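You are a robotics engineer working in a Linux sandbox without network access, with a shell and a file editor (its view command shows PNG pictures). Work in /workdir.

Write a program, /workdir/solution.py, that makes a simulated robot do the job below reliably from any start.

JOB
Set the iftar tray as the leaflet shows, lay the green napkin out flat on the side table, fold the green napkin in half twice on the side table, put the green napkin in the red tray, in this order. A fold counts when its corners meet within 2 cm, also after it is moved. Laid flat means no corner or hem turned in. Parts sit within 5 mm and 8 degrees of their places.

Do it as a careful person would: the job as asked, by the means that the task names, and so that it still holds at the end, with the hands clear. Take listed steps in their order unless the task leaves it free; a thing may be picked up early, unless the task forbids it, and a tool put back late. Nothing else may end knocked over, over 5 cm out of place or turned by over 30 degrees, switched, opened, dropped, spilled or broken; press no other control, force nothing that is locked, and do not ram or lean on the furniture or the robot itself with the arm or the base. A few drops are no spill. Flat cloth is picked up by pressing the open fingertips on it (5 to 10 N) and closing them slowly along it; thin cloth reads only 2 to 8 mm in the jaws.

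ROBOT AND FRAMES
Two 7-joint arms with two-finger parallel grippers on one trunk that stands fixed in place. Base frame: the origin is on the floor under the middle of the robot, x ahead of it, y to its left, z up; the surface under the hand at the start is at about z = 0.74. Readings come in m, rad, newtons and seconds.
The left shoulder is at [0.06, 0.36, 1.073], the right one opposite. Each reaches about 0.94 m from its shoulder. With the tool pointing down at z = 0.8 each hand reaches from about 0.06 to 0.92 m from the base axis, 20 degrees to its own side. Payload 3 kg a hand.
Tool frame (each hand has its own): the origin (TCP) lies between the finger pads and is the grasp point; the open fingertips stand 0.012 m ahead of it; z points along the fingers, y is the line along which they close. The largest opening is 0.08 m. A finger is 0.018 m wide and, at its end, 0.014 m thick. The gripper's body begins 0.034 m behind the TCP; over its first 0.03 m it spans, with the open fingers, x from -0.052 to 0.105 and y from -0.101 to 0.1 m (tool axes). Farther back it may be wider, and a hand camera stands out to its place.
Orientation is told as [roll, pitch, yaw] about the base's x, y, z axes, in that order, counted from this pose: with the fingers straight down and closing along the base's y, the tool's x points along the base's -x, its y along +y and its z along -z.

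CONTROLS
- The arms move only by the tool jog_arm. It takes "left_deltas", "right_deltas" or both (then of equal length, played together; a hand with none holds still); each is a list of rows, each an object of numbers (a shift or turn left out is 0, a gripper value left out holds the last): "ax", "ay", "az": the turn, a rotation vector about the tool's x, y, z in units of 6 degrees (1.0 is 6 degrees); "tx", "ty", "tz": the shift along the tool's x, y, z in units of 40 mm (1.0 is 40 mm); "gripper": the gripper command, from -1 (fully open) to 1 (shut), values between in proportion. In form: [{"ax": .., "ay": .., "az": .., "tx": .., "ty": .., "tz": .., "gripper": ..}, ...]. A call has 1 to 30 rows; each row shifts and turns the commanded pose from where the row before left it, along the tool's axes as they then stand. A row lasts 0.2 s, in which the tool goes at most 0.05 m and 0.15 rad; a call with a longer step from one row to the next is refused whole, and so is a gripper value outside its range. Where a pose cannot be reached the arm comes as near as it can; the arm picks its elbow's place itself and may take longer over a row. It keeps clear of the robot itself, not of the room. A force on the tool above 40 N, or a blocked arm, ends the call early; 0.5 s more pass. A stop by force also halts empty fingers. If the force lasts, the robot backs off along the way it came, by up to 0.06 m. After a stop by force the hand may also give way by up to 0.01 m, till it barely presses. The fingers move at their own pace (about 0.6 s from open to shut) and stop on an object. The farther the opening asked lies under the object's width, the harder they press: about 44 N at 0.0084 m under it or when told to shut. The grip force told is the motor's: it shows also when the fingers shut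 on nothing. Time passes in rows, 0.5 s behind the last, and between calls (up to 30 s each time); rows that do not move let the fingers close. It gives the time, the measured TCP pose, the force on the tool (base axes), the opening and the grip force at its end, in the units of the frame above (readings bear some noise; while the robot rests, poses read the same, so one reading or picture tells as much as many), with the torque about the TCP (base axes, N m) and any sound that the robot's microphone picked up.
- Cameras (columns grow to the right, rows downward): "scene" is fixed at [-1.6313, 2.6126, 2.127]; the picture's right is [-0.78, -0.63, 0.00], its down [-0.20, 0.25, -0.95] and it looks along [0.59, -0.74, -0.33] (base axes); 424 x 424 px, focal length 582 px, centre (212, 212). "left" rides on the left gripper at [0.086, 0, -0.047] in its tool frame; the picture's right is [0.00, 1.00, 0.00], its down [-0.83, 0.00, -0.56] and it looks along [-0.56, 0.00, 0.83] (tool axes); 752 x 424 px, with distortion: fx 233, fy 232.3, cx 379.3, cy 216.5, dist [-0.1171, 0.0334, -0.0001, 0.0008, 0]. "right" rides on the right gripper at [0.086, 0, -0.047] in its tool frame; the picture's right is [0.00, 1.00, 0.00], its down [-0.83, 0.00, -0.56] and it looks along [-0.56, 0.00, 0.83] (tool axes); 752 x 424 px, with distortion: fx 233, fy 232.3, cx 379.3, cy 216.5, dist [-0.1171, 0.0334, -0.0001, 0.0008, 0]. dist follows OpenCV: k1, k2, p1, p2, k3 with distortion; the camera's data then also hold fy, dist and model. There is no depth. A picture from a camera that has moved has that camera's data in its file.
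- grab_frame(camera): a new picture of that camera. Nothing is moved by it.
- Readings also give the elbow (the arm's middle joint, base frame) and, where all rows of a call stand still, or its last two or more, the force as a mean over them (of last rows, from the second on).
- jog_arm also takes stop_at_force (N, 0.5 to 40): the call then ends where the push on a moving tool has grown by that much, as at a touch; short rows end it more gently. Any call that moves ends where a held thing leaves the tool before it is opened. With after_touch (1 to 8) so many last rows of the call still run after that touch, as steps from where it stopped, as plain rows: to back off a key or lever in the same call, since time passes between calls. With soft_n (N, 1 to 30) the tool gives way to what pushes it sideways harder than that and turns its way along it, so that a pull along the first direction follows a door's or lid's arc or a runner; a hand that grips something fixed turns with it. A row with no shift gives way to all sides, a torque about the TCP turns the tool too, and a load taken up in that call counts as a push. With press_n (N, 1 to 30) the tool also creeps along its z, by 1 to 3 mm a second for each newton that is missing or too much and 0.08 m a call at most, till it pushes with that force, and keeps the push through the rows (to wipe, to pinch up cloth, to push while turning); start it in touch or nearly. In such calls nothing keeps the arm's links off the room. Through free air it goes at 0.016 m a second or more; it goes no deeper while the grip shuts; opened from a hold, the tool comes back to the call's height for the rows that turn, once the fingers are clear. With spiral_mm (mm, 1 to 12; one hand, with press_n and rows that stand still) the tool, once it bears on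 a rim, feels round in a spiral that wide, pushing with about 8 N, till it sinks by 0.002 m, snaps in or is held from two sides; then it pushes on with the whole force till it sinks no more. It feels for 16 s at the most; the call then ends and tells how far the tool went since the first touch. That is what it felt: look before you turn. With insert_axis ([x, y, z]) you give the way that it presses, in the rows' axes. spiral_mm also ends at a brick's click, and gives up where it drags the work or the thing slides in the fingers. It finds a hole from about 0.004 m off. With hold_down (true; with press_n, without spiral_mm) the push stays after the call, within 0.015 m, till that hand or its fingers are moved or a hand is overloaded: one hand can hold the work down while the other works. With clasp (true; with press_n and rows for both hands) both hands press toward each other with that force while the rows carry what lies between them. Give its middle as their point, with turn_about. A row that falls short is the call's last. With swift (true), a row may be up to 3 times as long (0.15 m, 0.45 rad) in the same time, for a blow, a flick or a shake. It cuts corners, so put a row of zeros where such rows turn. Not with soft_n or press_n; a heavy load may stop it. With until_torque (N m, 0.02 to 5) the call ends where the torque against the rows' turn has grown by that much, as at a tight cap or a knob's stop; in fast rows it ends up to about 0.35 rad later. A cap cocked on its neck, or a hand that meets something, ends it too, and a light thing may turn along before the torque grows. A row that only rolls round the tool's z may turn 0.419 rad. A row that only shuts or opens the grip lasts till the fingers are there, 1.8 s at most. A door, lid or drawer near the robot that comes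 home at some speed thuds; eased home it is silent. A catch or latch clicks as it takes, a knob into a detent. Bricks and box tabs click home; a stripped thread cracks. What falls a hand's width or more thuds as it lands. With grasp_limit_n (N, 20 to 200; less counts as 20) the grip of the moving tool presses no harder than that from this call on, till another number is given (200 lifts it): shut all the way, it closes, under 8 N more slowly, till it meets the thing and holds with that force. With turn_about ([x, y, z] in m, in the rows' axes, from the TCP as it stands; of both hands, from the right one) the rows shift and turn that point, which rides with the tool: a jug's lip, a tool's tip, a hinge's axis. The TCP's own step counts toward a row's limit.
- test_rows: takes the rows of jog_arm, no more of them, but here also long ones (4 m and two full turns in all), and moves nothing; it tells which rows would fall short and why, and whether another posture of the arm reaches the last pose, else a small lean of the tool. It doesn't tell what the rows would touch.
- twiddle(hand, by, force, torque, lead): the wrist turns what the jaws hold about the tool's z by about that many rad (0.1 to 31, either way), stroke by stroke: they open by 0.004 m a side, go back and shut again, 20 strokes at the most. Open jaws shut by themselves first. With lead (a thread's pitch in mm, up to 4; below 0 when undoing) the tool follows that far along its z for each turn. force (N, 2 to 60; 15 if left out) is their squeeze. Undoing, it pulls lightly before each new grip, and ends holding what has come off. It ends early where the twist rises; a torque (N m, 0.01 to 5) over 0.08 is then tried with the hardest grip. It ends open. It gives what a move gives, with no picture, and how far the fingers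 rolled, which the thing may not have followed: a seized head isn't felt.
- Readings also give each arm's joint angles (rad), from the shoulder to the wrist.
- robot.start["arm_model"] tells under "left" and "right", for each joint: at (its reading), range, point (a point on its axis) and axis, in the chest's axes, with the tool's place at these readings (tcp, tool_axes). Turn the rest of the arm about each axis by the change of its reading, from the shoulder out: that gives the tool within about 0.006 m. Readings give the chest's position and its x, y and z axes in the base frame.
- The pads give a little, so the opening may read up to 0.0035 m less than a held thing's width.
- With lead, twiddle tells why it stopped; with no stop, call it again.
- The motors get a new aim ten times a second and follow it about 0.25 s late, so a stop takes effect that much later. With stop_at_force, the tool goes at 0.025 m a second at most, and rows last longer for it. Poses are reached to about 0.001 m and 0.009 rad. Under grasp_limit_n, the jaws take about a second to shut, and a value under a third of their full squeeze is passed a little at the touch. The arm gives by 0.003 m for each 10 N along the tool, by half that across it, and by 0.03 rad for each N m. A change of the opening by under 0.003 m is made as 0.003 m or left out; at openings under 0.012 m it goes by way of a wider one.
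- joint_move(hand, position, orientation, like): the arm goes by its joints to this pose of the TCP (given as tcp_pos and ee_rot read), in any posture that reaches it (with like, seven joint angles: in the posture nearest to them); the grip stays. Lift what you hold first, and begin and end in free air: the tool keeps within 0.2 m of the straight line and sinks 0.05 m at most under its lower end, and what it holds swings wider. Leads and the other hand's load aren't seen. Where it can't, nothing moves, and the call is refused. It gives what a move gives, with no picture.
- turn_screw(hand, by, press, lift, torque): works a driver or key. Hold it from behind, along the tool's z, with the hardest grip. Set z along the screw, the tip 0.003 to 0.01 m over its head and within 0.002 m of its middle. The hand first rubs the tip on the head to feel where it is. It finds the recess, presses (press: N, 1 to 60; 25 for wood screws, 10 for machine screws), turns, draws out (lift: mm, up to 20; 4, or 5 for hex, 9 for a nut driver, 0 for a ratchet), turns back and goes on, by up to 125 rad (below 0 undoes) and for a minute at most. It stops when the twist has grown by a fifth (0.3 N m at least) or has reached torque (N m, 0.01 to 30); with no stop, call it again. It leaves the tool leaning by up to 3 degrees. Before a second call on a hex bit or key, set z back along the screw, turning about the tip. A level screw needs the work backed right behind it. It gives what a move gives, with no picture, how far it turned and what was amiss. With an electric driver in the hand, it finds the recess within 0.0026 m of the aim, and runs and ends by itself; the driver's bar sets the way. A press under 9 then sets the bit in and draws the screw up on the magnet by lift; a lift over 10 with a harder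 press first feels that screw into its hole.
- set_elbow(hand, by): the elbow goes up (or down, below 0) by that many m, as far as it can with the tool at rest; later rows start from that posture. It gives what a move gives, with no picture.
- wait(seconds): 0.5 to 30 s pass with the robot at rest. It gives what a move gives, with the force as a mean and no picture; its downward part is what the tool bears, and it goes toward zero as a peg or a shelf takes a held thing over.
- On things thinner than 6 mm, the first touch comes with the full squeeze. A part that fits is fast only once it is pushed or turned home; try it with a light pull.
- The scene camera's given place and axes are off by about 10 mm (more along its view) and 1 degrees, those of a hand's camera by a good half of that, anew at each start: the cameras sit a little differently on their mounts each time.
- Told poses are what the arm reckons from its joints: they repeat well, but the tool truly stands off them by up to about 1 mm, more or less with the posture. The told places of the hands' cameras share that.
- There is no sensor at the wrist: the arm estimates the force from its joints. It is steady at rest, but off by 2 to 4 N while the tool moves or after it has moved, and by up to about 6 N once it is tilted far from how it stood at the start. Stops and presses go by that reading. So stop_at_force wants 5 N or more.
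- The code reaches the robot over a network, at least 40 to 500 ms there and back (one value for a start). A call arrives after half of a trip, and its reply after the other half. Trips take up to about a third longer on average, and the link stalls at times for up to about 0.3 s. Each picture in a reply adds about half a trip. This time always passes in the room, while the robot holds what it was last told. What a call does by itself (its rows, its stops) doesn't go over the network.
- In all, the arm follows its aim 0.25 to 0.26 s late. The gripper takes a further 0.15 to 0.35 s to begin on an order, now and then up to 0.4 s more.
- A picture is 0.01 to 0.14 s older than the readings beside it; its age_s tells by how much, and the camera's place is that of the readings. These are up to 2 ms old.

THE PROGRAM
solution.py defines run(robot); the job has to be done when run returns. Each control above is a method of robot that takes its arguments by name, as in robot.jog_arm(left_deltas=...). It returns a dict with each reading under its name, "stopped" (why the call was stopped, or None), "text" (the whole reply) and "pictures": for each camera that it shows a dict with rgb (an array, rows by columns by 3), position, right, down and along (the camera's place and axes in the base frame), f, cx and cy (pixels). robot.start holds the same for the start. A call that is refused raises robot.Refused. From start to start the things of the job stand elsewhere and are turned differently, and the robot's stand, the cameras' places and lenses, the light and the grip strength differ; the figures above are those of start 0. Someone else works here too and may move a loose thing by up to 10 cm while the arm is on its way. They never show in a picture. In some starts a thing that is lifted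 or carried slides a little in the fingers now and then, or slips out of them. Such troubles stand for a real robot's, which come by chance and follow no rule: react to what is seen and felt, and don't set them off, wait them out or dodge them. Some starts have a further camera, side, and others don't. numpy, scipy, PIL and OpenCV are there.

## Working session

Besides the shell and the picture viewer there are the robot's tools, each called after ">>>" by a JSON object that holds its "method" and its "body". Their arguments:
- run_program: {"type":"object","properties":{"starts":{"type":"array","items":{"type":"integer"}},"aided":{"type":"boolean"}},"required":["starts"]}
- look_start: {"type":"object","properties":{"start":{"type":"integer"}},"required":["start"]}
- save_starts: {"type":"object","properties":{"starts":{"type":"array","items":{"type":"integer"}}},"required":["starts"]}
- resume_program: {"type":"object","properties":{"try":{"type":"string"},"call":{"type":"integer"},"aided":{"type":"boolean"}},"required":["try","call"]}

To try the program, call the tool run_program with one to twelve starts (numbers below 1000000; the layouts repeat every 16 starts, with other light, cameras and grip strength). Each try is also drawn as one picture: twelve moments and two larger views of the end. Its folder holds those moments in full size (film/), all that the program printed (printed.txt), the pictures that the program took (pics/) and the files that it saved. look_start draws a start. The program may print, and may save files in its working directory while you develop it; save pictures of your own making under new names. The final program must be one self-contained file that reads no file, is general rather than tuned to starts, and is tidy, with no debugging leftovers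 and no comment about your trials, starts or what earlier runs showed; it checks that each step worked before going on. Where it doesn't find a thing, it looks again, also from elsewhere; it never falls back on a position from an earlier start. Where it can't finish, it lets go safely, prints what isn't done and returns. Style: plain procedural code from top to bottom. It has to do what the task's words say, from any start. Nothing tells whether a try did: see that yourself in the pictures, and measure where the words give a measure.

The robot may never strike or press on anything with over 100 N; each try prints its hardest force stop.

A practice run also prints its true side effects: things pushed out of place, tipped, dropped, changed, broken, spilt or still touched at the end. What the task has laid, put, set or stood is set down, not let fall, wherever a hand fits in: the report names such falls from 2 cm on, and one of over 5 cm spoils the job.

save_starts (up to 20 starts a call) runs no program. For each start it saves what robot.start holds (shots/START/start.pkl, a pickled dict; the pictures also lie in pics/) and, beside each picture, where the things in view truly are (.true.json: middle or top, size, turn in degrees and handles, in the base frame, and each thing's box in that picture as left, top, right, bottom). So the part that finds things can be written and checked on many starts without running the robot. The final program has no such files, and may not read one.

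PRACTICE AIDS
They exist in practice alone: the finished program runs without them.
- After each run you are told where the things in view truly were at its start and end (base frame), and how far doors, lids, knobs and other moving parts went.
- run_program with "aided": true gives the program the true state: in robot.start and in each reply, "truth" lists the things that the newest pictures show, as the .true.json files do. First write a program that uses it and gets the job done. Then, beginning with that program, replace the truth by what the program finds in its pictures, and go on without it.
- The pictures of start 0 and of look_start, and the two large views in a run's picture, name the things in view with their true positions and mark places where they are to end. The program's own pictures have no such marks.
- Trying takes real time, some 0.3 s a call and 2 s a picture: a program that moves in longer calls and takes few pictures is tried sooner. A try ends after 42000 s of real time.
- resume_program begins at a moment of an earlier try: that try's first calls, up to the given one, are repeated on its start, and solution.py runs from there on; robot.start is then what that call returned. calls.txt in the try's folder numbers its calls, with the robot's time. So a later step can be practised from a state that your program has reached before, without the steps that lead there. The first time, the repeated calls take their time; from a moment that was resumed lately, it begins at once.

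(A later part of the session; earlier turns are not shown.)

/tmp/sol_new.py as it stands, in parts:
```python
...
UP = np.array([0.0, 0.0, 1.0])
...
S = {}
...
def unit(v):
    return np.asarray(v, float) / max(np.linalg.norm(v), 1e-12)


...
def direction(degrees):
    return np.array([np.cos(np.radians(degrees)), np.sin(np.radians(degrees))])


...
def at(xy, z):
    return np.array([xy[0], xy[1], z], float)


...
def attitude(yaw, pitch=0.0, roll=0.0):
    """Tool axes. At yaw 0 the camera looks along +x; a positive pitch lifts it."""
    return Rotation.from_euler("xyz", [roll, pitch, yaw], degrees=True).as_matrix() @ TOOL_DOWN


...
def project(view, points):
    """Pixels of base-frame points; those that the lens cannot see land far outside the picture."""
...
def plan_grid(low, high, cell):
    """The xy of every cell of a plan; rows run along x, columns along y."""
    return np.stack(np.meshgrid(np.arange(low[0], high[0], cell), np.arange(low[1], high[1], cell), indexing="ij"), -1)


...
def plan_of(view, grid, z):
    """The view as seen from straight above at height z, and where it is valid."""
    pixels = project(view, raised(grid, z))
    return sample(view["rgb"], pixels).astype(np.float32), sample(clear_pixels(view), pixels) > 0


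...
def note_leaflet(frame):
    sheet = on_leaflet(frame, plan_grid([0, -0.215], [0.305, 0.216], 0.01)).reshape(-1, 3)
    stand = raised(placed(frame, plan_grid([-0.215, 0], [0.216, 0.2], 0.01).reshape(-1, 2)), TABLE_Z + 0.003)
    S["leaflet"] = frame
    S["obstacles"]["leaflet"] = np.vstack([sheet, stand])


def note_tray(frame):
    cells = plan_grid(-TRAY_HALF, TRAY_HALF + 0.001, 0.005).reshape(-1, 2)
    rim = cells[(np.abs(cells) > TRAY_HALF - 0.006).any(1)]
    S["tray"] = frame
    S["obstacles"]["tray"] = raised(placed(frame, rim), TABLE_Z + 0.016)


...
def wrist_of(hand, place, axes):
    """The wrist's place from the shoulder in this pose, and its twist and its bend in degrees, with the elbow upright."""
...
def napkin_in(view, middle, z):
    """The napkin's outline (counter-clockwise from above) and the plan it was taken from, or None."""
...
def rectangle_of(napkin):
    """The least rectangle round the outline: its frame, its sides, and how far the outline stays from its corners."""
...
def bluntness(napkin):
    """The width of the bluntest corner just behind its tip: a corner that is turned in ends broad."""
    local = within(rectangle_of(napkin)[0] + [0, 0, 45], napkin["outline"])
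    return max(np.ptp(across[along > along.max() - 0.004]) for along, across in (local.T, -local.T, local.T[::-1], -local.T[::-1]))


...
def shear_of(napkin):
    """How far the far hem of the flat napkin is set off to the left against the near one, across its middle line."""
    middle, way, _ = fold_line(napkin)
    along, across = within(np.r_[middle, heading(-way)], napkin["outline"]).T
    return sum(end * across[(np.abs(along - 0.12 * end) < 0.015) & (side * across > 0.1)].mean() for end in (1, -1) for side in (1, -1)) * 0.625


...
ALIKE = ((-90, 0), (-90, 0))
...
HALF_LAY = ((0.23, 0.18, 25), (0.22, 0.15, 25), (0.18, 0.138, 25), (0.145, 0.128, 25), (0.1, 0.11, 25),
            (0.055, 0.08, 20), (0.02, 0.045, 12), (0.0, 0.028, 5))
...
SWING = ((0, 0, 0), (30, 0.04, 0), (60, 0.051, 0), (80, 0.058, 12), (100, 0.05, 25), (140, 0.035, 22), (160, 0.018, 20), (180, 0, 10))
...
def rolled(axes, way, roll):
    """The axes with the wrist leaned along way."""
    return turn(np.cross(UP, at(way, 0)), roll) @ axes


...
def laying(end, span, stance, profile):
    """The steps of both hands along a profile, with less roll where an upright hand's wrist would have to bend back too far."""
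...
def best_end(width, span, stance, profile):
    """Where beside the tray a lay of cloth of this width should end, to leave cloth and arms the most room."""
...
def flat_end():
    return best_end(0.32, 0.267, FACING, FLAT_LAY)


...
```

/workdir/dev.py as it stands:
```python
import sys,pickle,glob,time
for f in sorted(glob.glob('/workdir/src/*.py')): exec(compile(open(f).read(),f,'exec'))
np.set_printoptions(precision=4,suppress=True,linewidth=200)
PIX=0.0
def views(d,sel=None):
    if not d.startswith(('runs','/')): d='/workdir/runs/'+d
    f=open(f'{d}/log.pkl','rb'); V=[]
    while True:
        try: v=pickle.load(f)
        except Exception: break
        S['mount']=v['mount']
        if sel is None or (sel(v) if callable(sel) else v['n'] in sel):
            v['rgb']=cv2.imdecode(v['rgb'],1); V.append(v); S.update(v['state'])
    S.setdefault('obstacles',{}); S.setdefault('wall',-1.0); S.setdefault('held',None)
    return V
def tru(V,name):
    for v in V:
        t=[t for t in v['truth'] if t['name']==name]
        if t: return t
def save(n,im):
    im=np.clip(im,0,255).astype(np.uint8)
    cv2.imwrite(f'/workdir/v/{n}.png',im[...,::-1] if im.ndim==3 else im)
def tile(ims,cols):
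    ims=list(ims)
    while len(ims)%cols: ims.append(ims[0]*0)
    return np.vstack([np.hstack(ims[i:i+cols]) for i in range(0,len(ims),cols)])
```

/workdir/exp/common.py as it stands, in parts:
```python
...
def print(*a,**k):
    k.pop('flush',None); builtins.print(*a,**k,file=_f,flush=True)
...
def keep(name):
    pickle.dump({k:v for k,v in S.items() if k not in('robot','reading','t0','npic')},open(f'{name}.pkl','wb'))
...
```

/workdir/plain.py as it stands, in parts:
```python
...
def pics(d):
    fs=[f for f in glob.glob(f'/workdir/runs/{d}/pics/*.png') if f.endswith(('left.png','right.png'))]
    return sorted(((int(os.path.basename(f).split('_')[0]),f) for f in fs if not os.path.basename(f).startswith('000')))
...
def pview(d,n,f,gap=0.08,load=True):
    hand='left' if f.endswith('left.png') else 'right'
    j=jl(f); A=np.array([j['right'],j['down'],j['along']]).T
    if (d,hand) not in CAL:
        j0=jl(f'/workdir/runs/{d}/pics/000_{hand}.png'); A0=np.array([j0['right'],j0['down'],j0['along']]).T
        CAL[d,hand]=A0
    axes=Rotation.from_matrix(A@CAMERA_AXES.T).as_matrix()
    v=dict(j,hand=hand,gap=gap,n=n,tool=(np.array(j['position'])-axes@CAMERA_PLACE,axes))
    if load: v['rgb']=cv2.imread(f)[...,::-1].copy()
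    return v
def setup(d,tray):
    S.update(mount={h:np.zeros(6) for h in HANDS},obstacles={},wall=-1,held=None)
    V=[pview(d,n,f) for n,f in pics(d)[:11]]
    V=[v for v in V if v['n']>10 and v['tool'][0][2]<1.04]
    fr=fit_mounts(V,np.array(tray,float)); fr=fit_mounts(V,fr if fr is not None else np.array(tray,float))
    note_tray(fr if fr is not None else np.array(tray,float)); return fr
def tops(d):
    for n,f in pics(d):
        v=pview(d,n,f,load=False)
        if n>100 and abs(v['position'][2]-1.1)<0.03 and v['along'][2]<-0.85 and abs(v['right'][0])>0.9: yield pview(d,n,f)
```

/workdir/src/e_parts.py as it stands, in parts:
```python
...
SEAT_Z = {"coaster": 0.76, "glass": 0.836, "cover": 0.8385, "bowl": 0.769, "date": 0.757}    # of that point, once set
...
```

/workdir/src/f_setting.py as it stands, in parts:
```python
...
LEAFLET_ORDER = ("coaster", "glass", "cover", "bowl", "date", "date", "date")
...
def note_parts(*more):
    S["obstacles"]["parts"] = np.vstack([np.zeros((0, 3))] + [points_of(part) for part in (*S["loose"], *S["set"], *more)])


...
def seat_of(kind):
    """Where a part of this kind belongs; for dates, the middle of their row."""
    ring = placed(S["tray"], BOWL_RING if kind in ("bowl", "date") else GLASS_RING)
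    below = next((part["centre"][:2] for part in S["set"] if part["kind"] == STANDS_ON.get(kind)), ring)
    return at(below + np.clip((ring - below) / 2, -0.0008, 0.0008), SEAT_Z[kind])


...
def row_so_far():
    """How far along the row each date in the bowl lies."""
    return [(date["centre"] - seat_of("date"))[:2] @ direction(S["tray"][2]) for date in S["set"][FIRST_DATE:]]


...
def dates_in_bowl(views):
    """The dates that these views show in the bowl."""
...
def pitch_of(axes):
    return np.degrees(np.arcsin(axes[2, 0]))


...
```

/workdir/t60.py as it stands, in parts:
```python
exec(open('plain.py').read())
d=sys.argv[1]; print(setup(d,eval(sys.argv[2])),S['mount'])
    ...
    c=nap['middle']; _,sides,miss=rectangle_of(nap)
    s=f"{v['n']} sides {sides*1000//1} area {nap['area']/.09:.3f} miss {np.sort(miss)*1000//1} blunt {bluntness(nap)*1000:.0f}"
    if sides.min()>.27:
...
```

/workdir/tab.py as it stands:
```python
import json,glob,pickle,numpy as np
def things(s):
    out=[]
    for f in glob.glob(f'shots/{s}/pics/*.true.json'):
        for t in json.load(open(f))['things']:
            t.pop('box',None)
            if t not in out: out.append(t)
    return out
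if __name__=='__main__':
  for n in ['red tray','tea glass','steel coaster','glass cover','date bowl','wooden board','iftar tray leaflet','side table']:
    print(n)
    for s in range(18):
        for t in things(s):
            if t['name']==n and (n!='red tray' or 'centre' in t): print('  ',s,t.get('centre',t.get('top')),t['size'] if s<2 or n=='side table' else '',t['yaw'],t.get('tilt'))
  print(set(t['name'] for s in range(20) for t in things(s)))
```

View /workdir/v/a.png

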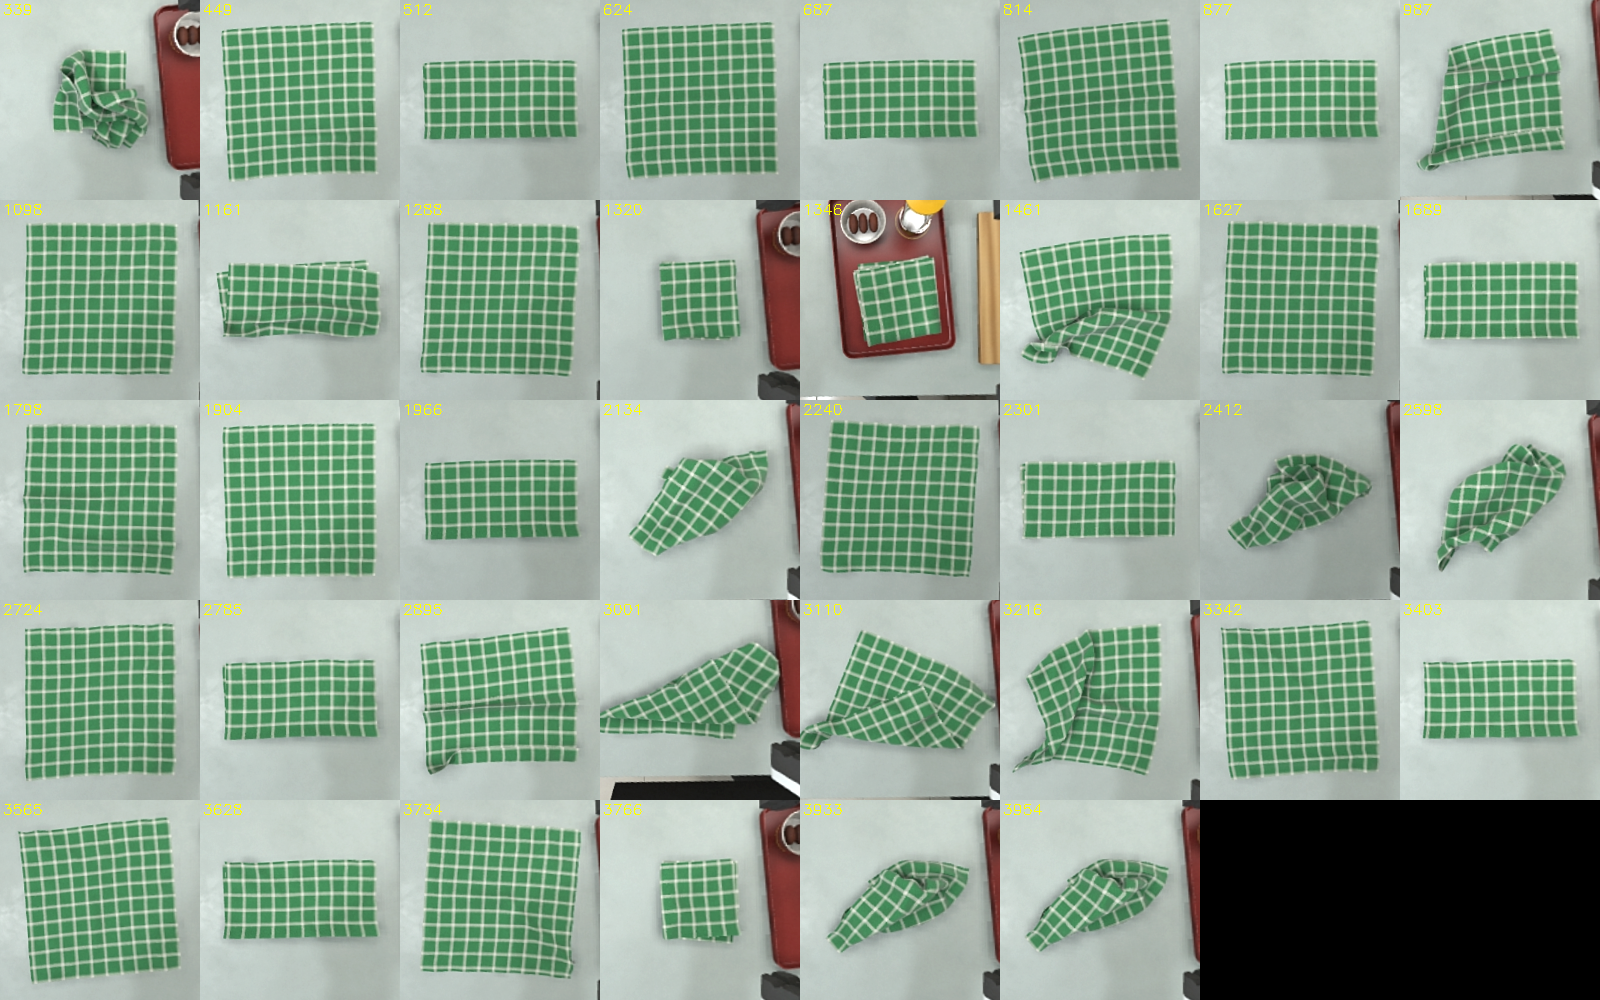

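```bash
cd /workdir && cat fake.py | head -70; sed -n '449,512p' runs/122_start121/calls.txt | tr '\n' ';'; cat > t66.py <<'E'
exec(open('dev.py').read())
T={101:(.45,-.042,-88,.779,-.093,-102,.625,-.065),102:(.49,-.126,171,.794,-.206,-84,.625,-.165),103:(.411,-.118,91,.802,-.202,-109,.625,-.165),104:(.537,-.228,118,.901,-.309,-94,.725,-.265),105:(.464,.047,-85,.795,-.025,-88,.625,.035),113:(.529,-.245,-99,.88,-.3,-90,.725,-.265),114:(.49,-.283,102,.812,-.317,-97,.675,-.315),115:(.422,-.032,81,.801,-.1,-79,.625,-.065),116:(.424,-.219,-97,.768,-.273,-100,.625,-.265),122:(.423,-.036,-91,.806,-.076,-82,.625,-.065),109:(.542,-.252,-103,.88,-.309,-89,.725,-.265)}
def layout(s):
    t=T[s]
    S.update(obstacles={},wall=t[7]-.615,held=None,loose=[],set=[],margin=.004,table=(t[6]-.375,t[7]+.615))
    note_tray(np.array(t[:3])); note_leaflet(np.array([t[3]-.07,t[4],t[5]]))
    for k in LEAFLET_ORDER[:4]: S['set'].append({'kind':k,'centre':seat_of(k),'axis':UP})
    note_parts()
if __name__=='__main__':
  for s in T:
    layout(s)
    end=best_end(.31,.24,ALIKE,HALF_LAY); last=laying(end,.24,ALIKE,HALF_LAY)[-1]
    start,e=last['left'][0],last['right'][0]-[0,.006,0]
    out=[]
    for angle in range(0,181,20):
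        rise, roll = (np.interp(angle, *np.transpose(SWING)[[0, column]]) for column in (1, 2))
        radius = np.sqrt(np.sum((e - start) ** 2) / 4 - rise ** 2)
        p=((start + e) / 2 + at(radius * direction(90 - angle), rise), rolled(attitude(90 - angle), direction(-angle), roll))
        w,tw,b=wrist_of('left',*p); out.append(f"{np.linalg.norm(w):.2f}/{tw:.0f}/{b:.0f}")
    print(s,end,flat_end(),' '.join(out))
E
python t66.py; grep -h -A12 '"side table"' shots/*/pics/*scene*.true.json 2>/dev/null | head -20 | tr -d ' \n' | cut -c1-400
```

```text
# dry run of the tray steps with a kinematic stand-in for the robot and true part poses
import sys,os,types; os.makedirs('/tmp/999_start0',exist_ok=True); sys.path.insert(0,'/workdir')
from tab import things
T={s:things(s) for s in range(16)}
for s,c,y in((3,[.265,-.238,.749],-84),(3,[.272,-.334,.749],-85),(14,[.283,-.368,.759],-149),(15,[.296,-.325,.759],-41)): T[s].append(dict(name='date',centre=c,yaw=y,tilt=0))
os.chdir('/tmp/999_start0'); exec(open('/workdir/solution.py').read()); print=builtins.print
class R:
    Refused=KeyError; n=0
    def __init__(s): s.r={'time':0,'stopped':None}; [s.r.update({h+'_tcp_pos':[.45,y,1.05],h+'_ee_rot':[0,0,0],h+'_finger_gap':.08,h+'_joint angles':[0]*7}) for h,y in(('left',.6),('right',-.3))]
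    def test_rows(s,right_deltas):
        p,A=pose('right')
        for r in right_deltas:
            p=p+A@[r.get(x,0)*.04 for x in('tx','ty','tz')]; A=A@Rotation.from_rotvec([r.get(x,0)*6 for x in('ax','ay','az')],degrees=True).as_matrix()
            w,t,b=wrist_of('right',p,A)
            if not .21<np.linalg.norm(w)<.72 or abs(t)>163: print('X',round(np.linalg.norm(w),3),end=' '); return {'text':''}
        return {'text':'every row is in reach'}
    def jog_arm(s,right_deltas,**k):
        p,A=pose('right'); s.n+=1
        for r in right_deltas:
            p=p+A@[r.get(x,0)*.04 for x in('tx','ty','tz')]; A=A@Rotation.from_rotvec([r.get(x,0)*6 for x in('ax','ay','az')],degrees=True).as_matrix(); s.r['time']+=.2
            if S['held']: s.top=max(s.top,p[2])
            if 'gripper' in r: s.r['right_finger_gap']=(1-r['gripper'])*.04 or s.w
        s.r['right_tcp_pos']=p; s.r['right_ee_rot']=Rotation.from_matrix(A@TOOL_DOWN).as_euler('xyz'); return s.r
look=lambda h:{'x':1}; refine=lambda v,p,*a:dict(p,match=.5,views=[]); measured=lambda v,p,*a:refine(v,p); look_closer=lambda p,*a:refine(0,p); is_there=lambda p:True; ring_pixels=lambda *a:[0]*50
elbow_keeps_off_wall=lambda r:True; straighten=lambda h:0
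_take=take
def take(p,how,*a):
    S['robot'].w={'date':.0323,'bowl':.004}.get(how,np.mean(JAWS[how][1:])); S['robot'].top=0; r=_take(p,how,*a); r and print(how[:4]+how[-1],angles_of('right',pose('right')[1]).round().astype(int),end='>'); return r
wrapf('set_down',lambda r,g,*a:print(angles_of('right',g[1]).round().astype(int),round(g[0][2],3),round(S['robot'].top,2),end=' | '))
for s in map(int,sys.argv[1:]):
    r=R(); S.clear(); S.update(robot=r,reading=r.r,truth=T[s],obstacles={},held=None,loose=[],set=[],tried=[],margin=.004,hems=np.zeros(2)); true_room(); t=time.time()
    b=tr('wooden board')[0]; B=S['board']=np.r_[b['centre'][:2],b['yaw']+90]; S["obstacles"]["board"] = raised(placed(B, plan_grid(-BOARD_HALF, BOARD_HALF + 0.001, 0.005).reshape(-1, 2)), BOARD_Z - 0.003)
    for k in NAME:
        for x in tr(NAME[k]):
            ax=unit(at(direction(x['yaw']),.55*(20<x['tilt']<40))) if k=='date' else unit(at(direction(x['yaw']+90),.057)) if x['tilt']>80 else UP
            S['loose'].append(dict(kind=k,centre=x['centre']-ax*MID[k],axis=ax,match=.5,views=[]))
    print('\n',s,end=' ')
    while S['loose'] and attempt(set_next_part): pass
    print(r.n,round(r.r['time']),round(time.time()-t))
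449 601.4 s test_rows;450 601.6 s test_rows;451 601.8 s test_rows;452 601.9 s test_rows;453 602.1 s test_rows;454 604.1 s jog_arm;455 604.3 s test_rows;456 604.4 s test_rows;457 604.6 s test_rows;458 604.7 s test_rows;459 605.7 s set_elbow;460 605.8 s test_rows;461 611.3 s joint_move;462 611.4 s test_rows;463 613.3 s jog_arm;464 613.5 s test_rows;465 616.7 s jog_arm;466 616.9 s grab_frame;467 617.3 s test_rows;468 620.1 s jog_arm;469 620.4 s test_rows;470 625.4 s jog_arm;471 625.6 s grab_frame;472 625.9 s test_rows;473 627.5 s jog_arm;474 635.2 s jog_arm;475 635.3 s test_rows;476 636.8 s jog_arm;477 636.9 s test_rows;478 640.4 s jog_arm;479 640.5 s test_rows;480 643.6 s jog_arm;481 643.7 s test_rows;482 647.6 s jog_arm;483 647.7 s test_rows;484 649.8 s jog_arm;485 649.9 s grab_frame;486 650.2 s test_rows;487 654.0 s jog_arm;488 654.2 s grab_frame;489 654.4 s test_rows;490 656.9 s jog_arm;491 657.0 s grab_frame;492 657.3 s test_rows;493 659.7 s jog_arm;494 659.9 s grab_frame;495 660.1 s test_rows;496 662.6 s jog_arm;497 662.7 s grab_frame;498 663.1 s test_rows;499 665.1 s jog_arm;500 667.0 s jog_arm;501 667.2 s test_rows;502 673.8 s jog_arm;503 675.1 s jog_arm;504 676.7 s jog_arm;505 676.9 s test_rows;506 677.9 s jog_arm;507 679.8 s joint_move;508 680.0 s test_rows;509 686.7 s jog_arm;510 688.5 s jog_arm;511 688.7 s grab_frame;512 688.9 s test_rows;101 [0.425  0.2705] [0.375  0.3205] 0.30/130/4 0.33/112/12 0.36/96/18 0.38/80/21 0.41/68/29 0.42/57/29 0.40/43/17 0.37/28/6 0.34/11/-5 0.33/-11/-4
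102 [0.4125 0.249 ] [0.425 0.249] 0.28/134/3 0.31/115/11 0.34/98/17 0.37/82/20 0.40/71/30 0.42/60/30 0.40/46/19 0.37/31/8 0.34/14/-3 0.33/-8/-3
103 [0.45   0.2195] [0.45  0.207] 0.32/138/7 0.35/119/15 0.38/102/20 0.41/85/23 0.45/73/34 0.46/61/35 0.44/46/24 0.42/31/13 0.39/14/2 0.37/-8/2
104 [0.45  0.172] [0.45   0.1595] 0.32/145/7 0.36/125/15 0.39/108/21 0.42/90/24 0.46/77/36 0.49/65/39 0.47/50/28 0.44/35/17 0.42/19/6 0.40/-3/6
105 [0.375 0.372] [0.325 0.372] 0.27/112/2 0.30/96/10 0.32/81/15 0.33/66/17 0.34/57/22 0.34/48/16 0.32/34/5 0.29/18/-7 0.26/1/-18 0.24/-22/-16
113 [0.45   0.1675] [0.45   0.1675] 0.32/146/7 0.36/126/15 0.39/108/21 0.42/91/24 0.46/78/37 0.49/65/39 0.47/50/29 0.45/35/18 0.42/19/7 0.40/-3/6
114 [0.45   0.1295] [0.45   0.1295] 0.33/151/8 0.37/131/16 0.40/112/22 0.43/95/25 0.48/81/39 0.51/68/43 0.49/53/33 0.47/38/22 0.45/22/11 0.43/1/9
115 [0.4125 0.2805] [0.35   0.3555] 0.28/128/3 0.31/111/11 0.34/94/17 0.37/78/20 0.39/67/28 0.40/57/27 0.38/42/16 0.35/27/5 0.33/11/-7 0.31/-12/-6
116 [0.45   0.1685] [0.45  0.156] 0.32/145/7 0.36/126/15 0.39/108/21 0.42/91/24 0.46/78/36 0.49/65/39 0.47/50/29 0.45/35/18 0.42/19/7 0.40/-3/6
122 [0.425  0.2765] [0.375  0.3265] 0.30/129/4 0.33/111/12 0.36/95/18 0.38/79/21 0.41/67/29 0.42/56/28 0.39/42/17 0.37/27/6 0.34/10/-5 0.32/-12/-4
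109 [0.45  0.173] [0.45   0.1605] 0.32/145/7 0.36/125/15 0.39/107/21 0.42/90/24 0.46/77/36 0.48/65/39 0.47/50/28 0.44/35/17 0.42/18/6 0.40/-3/6
{"time_s":0.0,"things":[{"name":"redtray","centre":[0.552,-0.247,0.748],"size":[0.22,0.32,0.016],"yaw":-87.0,"tilt":0,"foot_top_z":[0.74,0.756],"box":[201,231,258,248]},{"name":"steelcoaster","centre":[0.555,-0.552,0.758],"size":[0.06,0.058,0.016],"yaw":-90.0,"tilt":0,"foot_top_z":[0.75,0.766]},{"name":"teaglass","centre":[0.762,-0.505,0.766],"size":[0.058,0.057,0.088],"yaw":-89.0,"tilt":87,"foot_
```

```bash
cd /workdir && cat > t67.py <<'E'
exec(open('plain.py').read())
import warnings; warnings.simplefilter('ignore')
R={113:([.529,-.245,-99],9.5),114:([.49,-.283,102],20.9),115:([.422,-.032,81],10.8),116:([.424,-.219,-97],13),117:([.45,-.042,-88],11.4),118:([.49,-.126,171],11.4),119:([.411,-.118,91],23.3),120:([.537,-.228,118],19.2),122:([.423,-.036,-91],9)}
ims=[];ims2=[];keep={}
for s,(tr,err) in R.items():
    d=f'122_start{s}'; setup(d,tr); V=list(tops(d))[-3:]
    print(s,err); keep[s]=(V,dict(S['mount']),S['tray'])
    for k,v in enumerate(V):
        z=.742 if k<2 else .746
        nap=napkin_in(v,np.array(v['position'][:2]),z); c=nap['middle']; _,sides,miss=rectangle_of(nap)
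        t=f"   {v['n']} sides {sides*1000//1} area {nap['area']/.09:.3f} miss {np.sort(miss)*1000//1} blunt {bluntness(nap)*1000:.0f}"
        if sides.min()>.27: t+=f" shear {shear_of(nap)*1000:.1f}"
        print(t)
        if k:
            g=plan_grid(c-.11,c+.11,.0007); rgb,_=plan_of(v,g,z); im=np.ascontiguousarray(np.clip(rgb*1.2,0,255).astype(np.uint8)[::-1,::-1])[:310,:310].copy()
            cv2.putText(im,f"{s} {err}",(2,14),0,.5,(255,255,0),1); ims.append(im)
save('a',tile(ims,6)); pickle.dump(keep,open('last3.pkl','wb'))
E
python t67.py
```

```text
113 9.5
   732 sides [302. 302.] area 0.983 miss [ 2.  4.  9. 13.] blunt 27 shear -6.0
   766 sides [159. 157.] area 0.259 miss [ 6.  8.  8. 10.] blunt 23
   799 sides [153. 149.] area 0.241 miss [3. 3. 6. 6.] blunt 16
114 20.9
   577 sides [301. 301.] area 0.983 miss [2. 3. 3. 8.] blunt 10 shear -6.0
   610 sides [160. 155.] area 0.256 miss [6. 8. 8. 9.] blunt 20
   644 sides [152. 151.] area 0.232 miss [ 2.  6.  7. 14.] blunt 12
115 10.8
   538 sides [302. 300.] area 0.975 miss [4. 5. 5. 8.] blunt 10 shear -5.7
   573 sides [162. 158.] area 0.261 miss [ 6.  9. 12. 12.] blunt 25
   600 sides [151. 149.] area 0.244 miss [2. 3. 6. 7.] blunt 14
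116 13
   1241 sides [302. 299.] area 0.974 miss [4. 4. 6. 6.] blunt 11 shear -4.3
   1275 sides [162. 157.] area 0.262 miss [ 5. 10. 11. 12.] blunt 24
   1308 sides [154. 149.] area 0.246 miss [3. 4. 5. 6.] blunt 11
117 11.4
   562 sides [303. 302.] area 0.978 miss [ 1.  3. 11. 13.] blunt 24 shear -9.7
   599 sides [161. 155.] area 0.255 miss [ 6.  9. 11. 12.] blunt 24
   626 sides [151. 151.] area 0.240 miss [2. 5. 7. 7.] blunt 18
118 11.4
   651 sides [300. 300.] area 0.968 miss [3. 3. 4. 8.] blunt 12 shear -7.4
   686 sides [158. 154.] area 0.256 miss [5. 6. 8. 8.] blunt 18
   713 sides [152. 149.] area 0.240 miss [2. 3. 8. 8.] blunt 16
119 23.3
   1257 sides [304. 300.] area 0.968 miss [ 2.  5.  7. 12.] blunt 14 shear -11.5
   1291 sides [155. 154.] area 0.252 miss [ 3.  4.  7. 10.] blunt 11
   1317 sides [154. 151.] area 0.249 miss [2. 5. 6. 6.] blunt 16
120 19.2
   893 sides [304. 303.] area 0.987 miss [ 3.  4.  9. 14.] blunt 25 shear -8.8
   927 sides [160. 151.] area 0.243 miss [3. 5. 7. 9.] blunt 11
   959 sides [156. 153.] area 0.253 miss [ 4.  4.  8. 10.] blunt 23
122 9
   609 sides [303. 302.] area 0.995 miss [ 2.  4.  4. 12.] blunt 26 shear -1.3
   643 sides [156. 156.] area 0.252 miss [5. 5. 7. 8.] blunt 21
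   671 sides [152. 150.] area 0.243 miss [2. 3. 8. 8.] blunt 18
```

View /workdir/v/a.png

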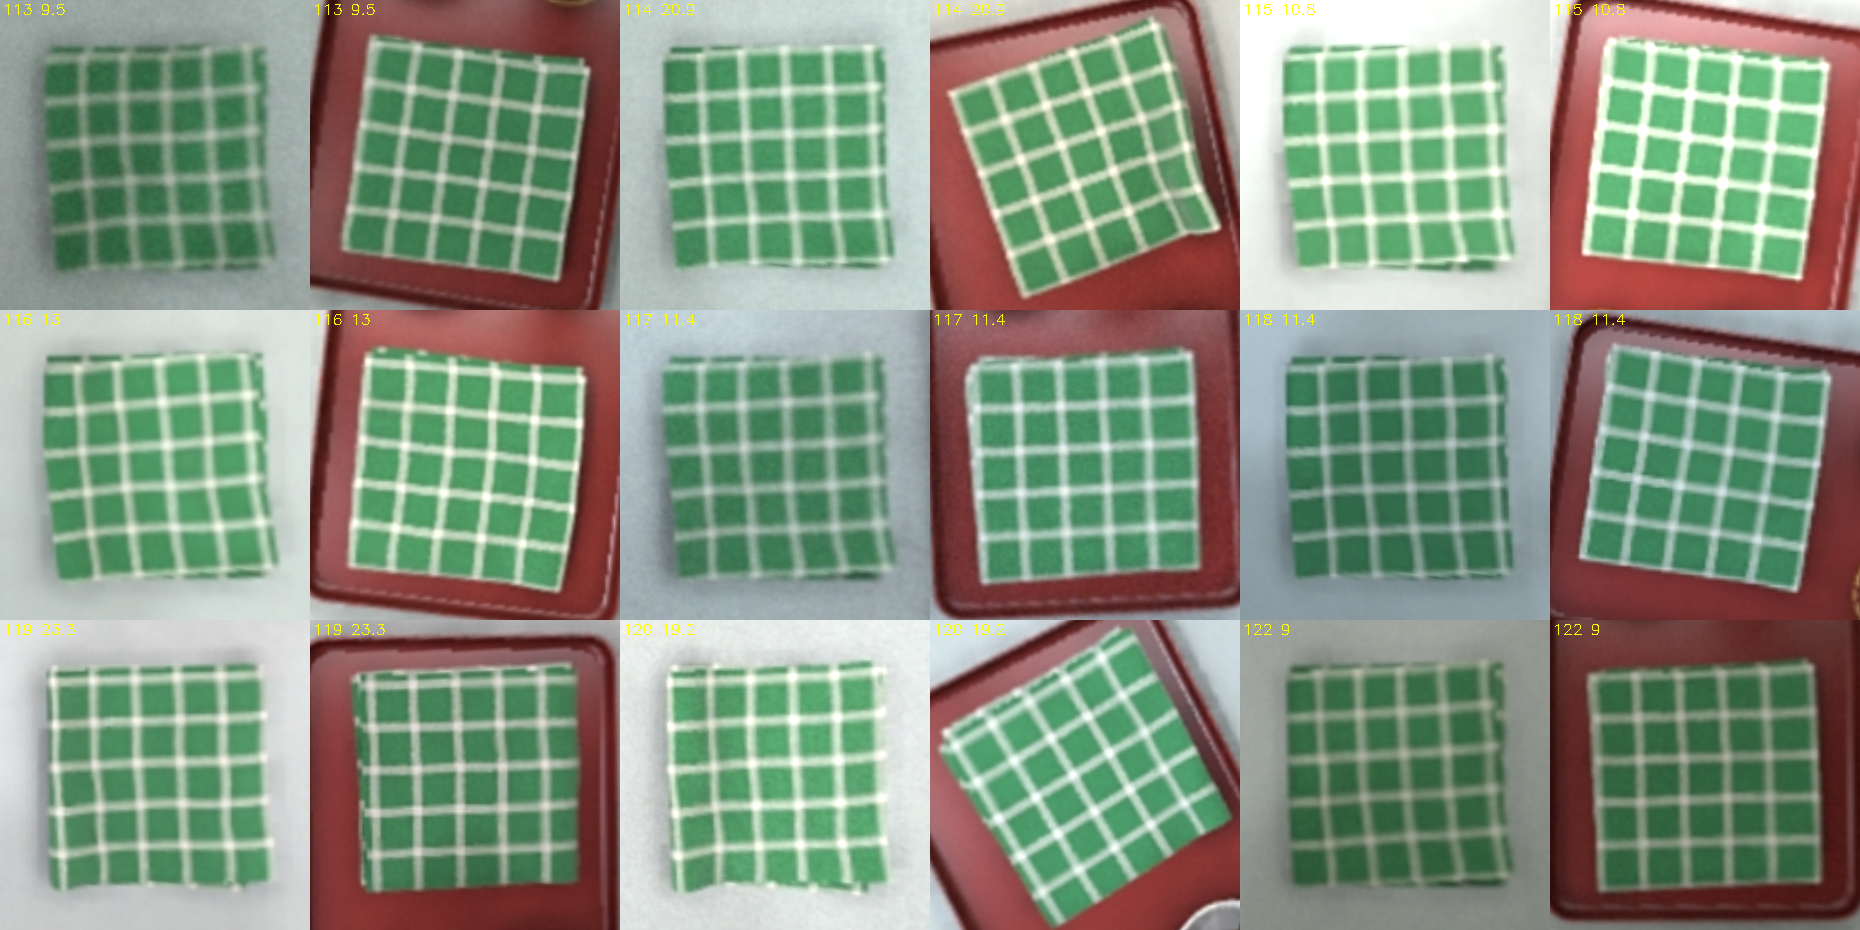

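```bash
cd /workdir && grep -n "DATE_FACET" src/e_parts.py; cat > t68.py <<'E'
exec(open('plain.py').read())
ims=[]
for s,tr,b in((116,[.424,-.219,-97],[.525,-.185]),(117,[.45,-.042,-88],[.544,.007]),(122,[.423,-.036,-91],[.521,.008]),(113,[.529,-.245,-99],[.633,-.215])):
    d=f'122_start{s}'; setup(d,tr); S['set']=[{'kind':'bowl','centre':at(b,SEAT_Z['bowl']),'axis':UP}]; S['loose']=[]
    first=next(tops(d))['n']; row=[]
    for n,f in pics(d):
        if n<first and f.endswith('right.png'):
            v=pview(d,n,f,load=False)
            to=at(b,.757)-v['position']
            if np.linalg.norm(to)<.3 and unit(to)@v['along']>.93:
                v=pview(d,n,f); px=project(v,at(b,.757)[None])[0]; r=int(233*.06/np.linalg.norm(to)); 
                im=cv2.resize(cv2.getRectSubPix(v['rgb'],(2*r,2*r),tuple(map(float,px))),(160,160))
                cv2.putText(im,f"{s}/{n} p{pitch_of(v['tool'][1]):.0f}",(2,14),0,.45,(0,255,0),1); row.append(im)
    row=row[-12:]; ims+=row+[row[0]*0]*(12-len(row))
save('a',tile(ims,12))
E
python t68.py
```

```text
18:DATE_FACET = 44.0      # degrees from one side that it rests on to the next
```

View /workdir/v/a.png

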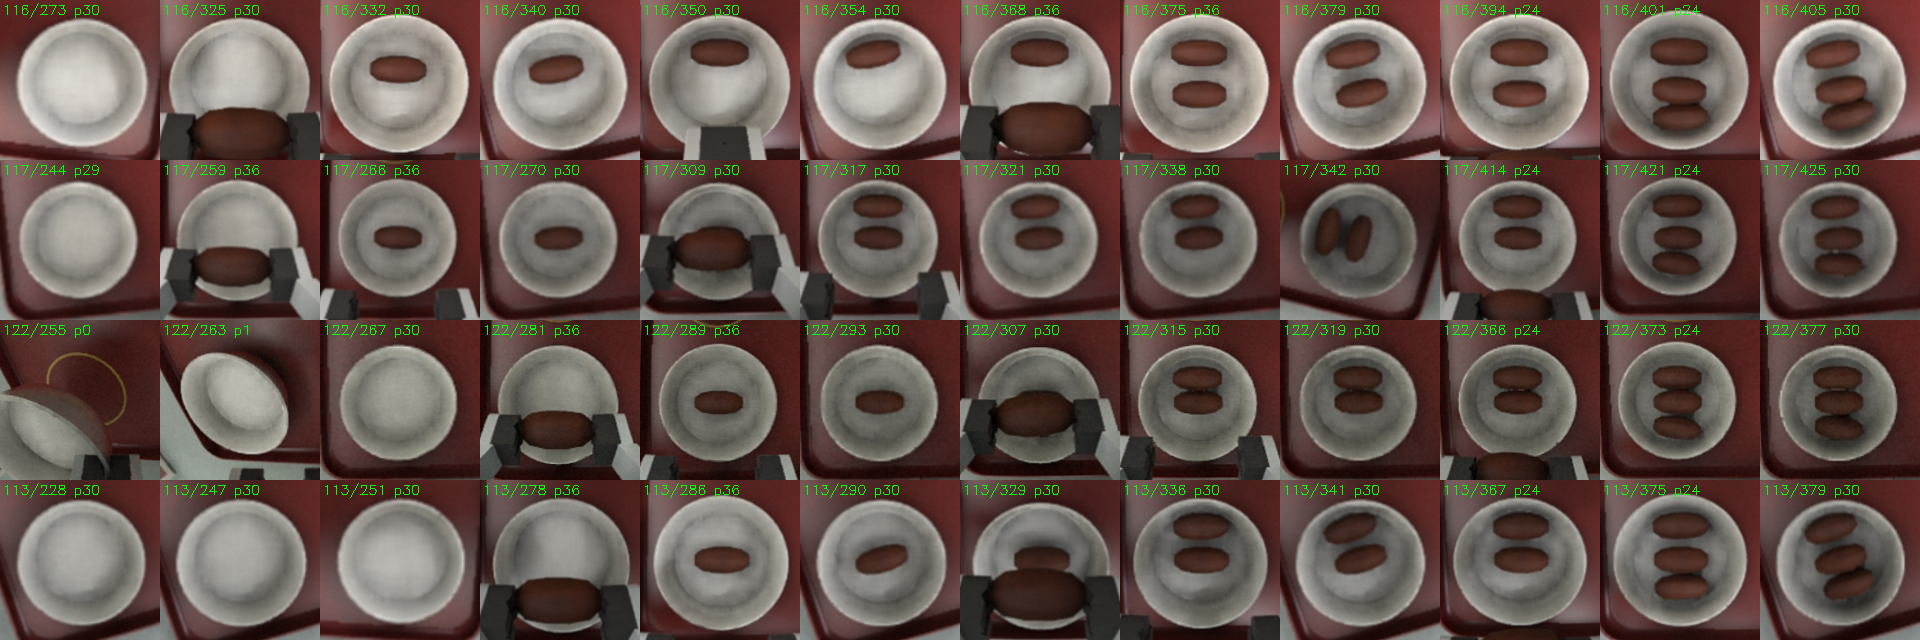

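```bash
cd /workdir && sed -n 8,30p src/e_parts.py; cat > t69.py <<'E'
exec(open('plain.py').read())
from multiprocessing import Pool
def one(a):
    s,tr,b=a
    d=f'122_start{s}'; setup(d,tr); S['set']=[{'kind':'bowl','centre':at(b,SEAT_Z['bowl']),'axis':UP}]; S['loose']=[]
    first=next(tops(d))['n']; out=[]
    for n,f in pics(d):
        if n<first and f.endswith('right.png'):
            v=pview(d,n,f,load=False); p,A=v['tool']
            if p[2]<.85:
                near=np.linalg.norm(p[:2]-b)<.06
                t=f"{n}:{'B' if near else 'g'} p{pitch_of(A):.0f} r{np.degrees(np.arcsin(A[2,1])):.0f} z{p[2]*1000:.0f}"
                out.append(t)
    v=[pview(d,n,f) for n,f in pics(d) if n<first][-2:]
    S['set']=[{'kind':k,'centre':at(b,SEAT_Z['bowl']) if k=='bowl' else seat_of(k),'axis':UP} for k in LEAFLET_ORDER[:4]]
    S['set']+=dates_in_bowl(v)
    return s,out[-13:],np.round(np.array(row_so_far())*1000,1)
for r in Pool(5).map(one,((116,[.424,-.219,-97],[.525,-.185]),(117,[.45,-.042,-88],[.544,.007]),(122,[.423,-.036,-91],[.521,.008]),(113,[.529,-.245,-99],[.633,-.215]),(121,[.464,.047,-85],[.557,.101]))): print(*r)
E
time python t69.py
```

```text
HEIGHT = {"coaster": 0.016, "bowl": 0.025, "glass": 0.088, "cover": 0.009, "date": 0.0087}    # of that point
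SEAT_Z = {"coaster": 0.76, "glass": 0.836, "cover": 0.8385, "bowl": 0.769, "date": 0.757}    # of that point, once set
GLASS_FOOT_RADIUS = 0.024
GLASS_SLOPE = np.arctan2(RADIUS["glass"] - GLASS_FOOT_RADIUS, HEIGHT["glass"])
GLASS_LYING = 0.0265   # the height of its middle when it lies on its side
LYING = (0.004, 0.004, 0), (0.06, 0.06, 0)    # how far a fit may shift and lean it then
WALL = 0.003
KNOB_RADIUS = 0.005
KNOB_TOP = 0.024       # above the cover's disc
DATE_LENGTH = 0.036
DATE_FACET = 44.0      # degrees from one side that it rests on to the next
BOARD_Z = 0.75
BOARD_HALF = np.array([0.15, 0.085])


def line_maps(view):
    """For eight directions, how clearly an edge or a thin line runs that way through each pixel."""
    if "lines" not in view:
        rgb = view["rgb"].astype(np.float32)
        rows, columns = np.mgrid[-7:8, -7:8]
        energy = []
        for angle in np.arange(8) * np.pi / 8:
            along = columns * np.cos(angle) + rows * np.sin(angle)
116 ['252:g p-14 r0 z814', '290:g p-0 r-0 z805', '306:g p-0 r0 z821', '315:g p-14 r-0 z814', '325:B p30 r0 z822', '332:B p30 r0 z823', '350:B p30 r0 z816', '358:g p-6 r-0 z817', '368:B p36 r-0 z822', '375:B p36 r-0 z821', '384:g p24 r-0 z811', '394:B p24 r0 z828', '401:B p24 r0 z834'] [ 18.   -6.8 -24.4]
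117 ['259:B p36 r-0 z824', '266:B p36 r0 z821', '275:g p24 r0 z812', '291:g p24 r-0 z818', '299:g p-14 r-0 z815', '309:B p30 r-0 z828', '317:B p30 r-0 z831', '325:g p32 r-0 z808', '372:g p24 r0 z810', '388:g p24 r-0 z815', '404:g p-20 r-0 z813', '414:B p24 r0 z830', '421:B p24 r0 z835'] [  1.9 -17.8  25.6]
122 ['255:B p0 r-16 z815', '263:B p1 r-16 z822', '271:g p-7 r-0 z814', '281:B p36 r-0 z820', '289:B p36 r0 z821', '297:g p30 r0 z808', '307:B p30 r-0 z827', '315:B p30 r-0 z831', '323:g p24 r0 z807', '339:g p24 r0 z822', '356:g p-20 r0 z812', '366:B p24 r-0 z830', '373:B p24 r-0 z835'] [ 17.2 -21.3  -1.5]
113 ['224:B p-0 r-16 z821', '233:g p-8 r0 z817', '268:g p-8 r-0 z816', '278:B p36 r-0 z817', '286:B p36 r0 z817', '294:g p0 r0 z810', '310:g p-0 r0 z825', '319:g p-14 r-0 z815', '329:B p30 r0 z828', '336:B p30 r0 z830', '358:g p24 r0 z811', '367:B p24 r0 z830', '375:B p24 r-0 z835'] [  0.   22.7 -18.6]
121 ['213:B p1 r-16 z812', '220:B p1 r-16 z822', '229:g p-20 r-0 z812', '239:B p24 r0 z820', '246:B p24 r-0 z826', '255:g p-14 r0 z814', '265:B p30 r0 z828', '273:B p30 r0 z830', '283:g p38 r-0 z795', '300:g p38 r0 z809', '309:g p-20 r-0 z813', '318:B p24 r-0 z830', '326:B p24 r-0 z834'] [ 19.4 -19.7  -0.5]
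real	0m11.912s
user	0m20.053s
sys	0m1.084s
```

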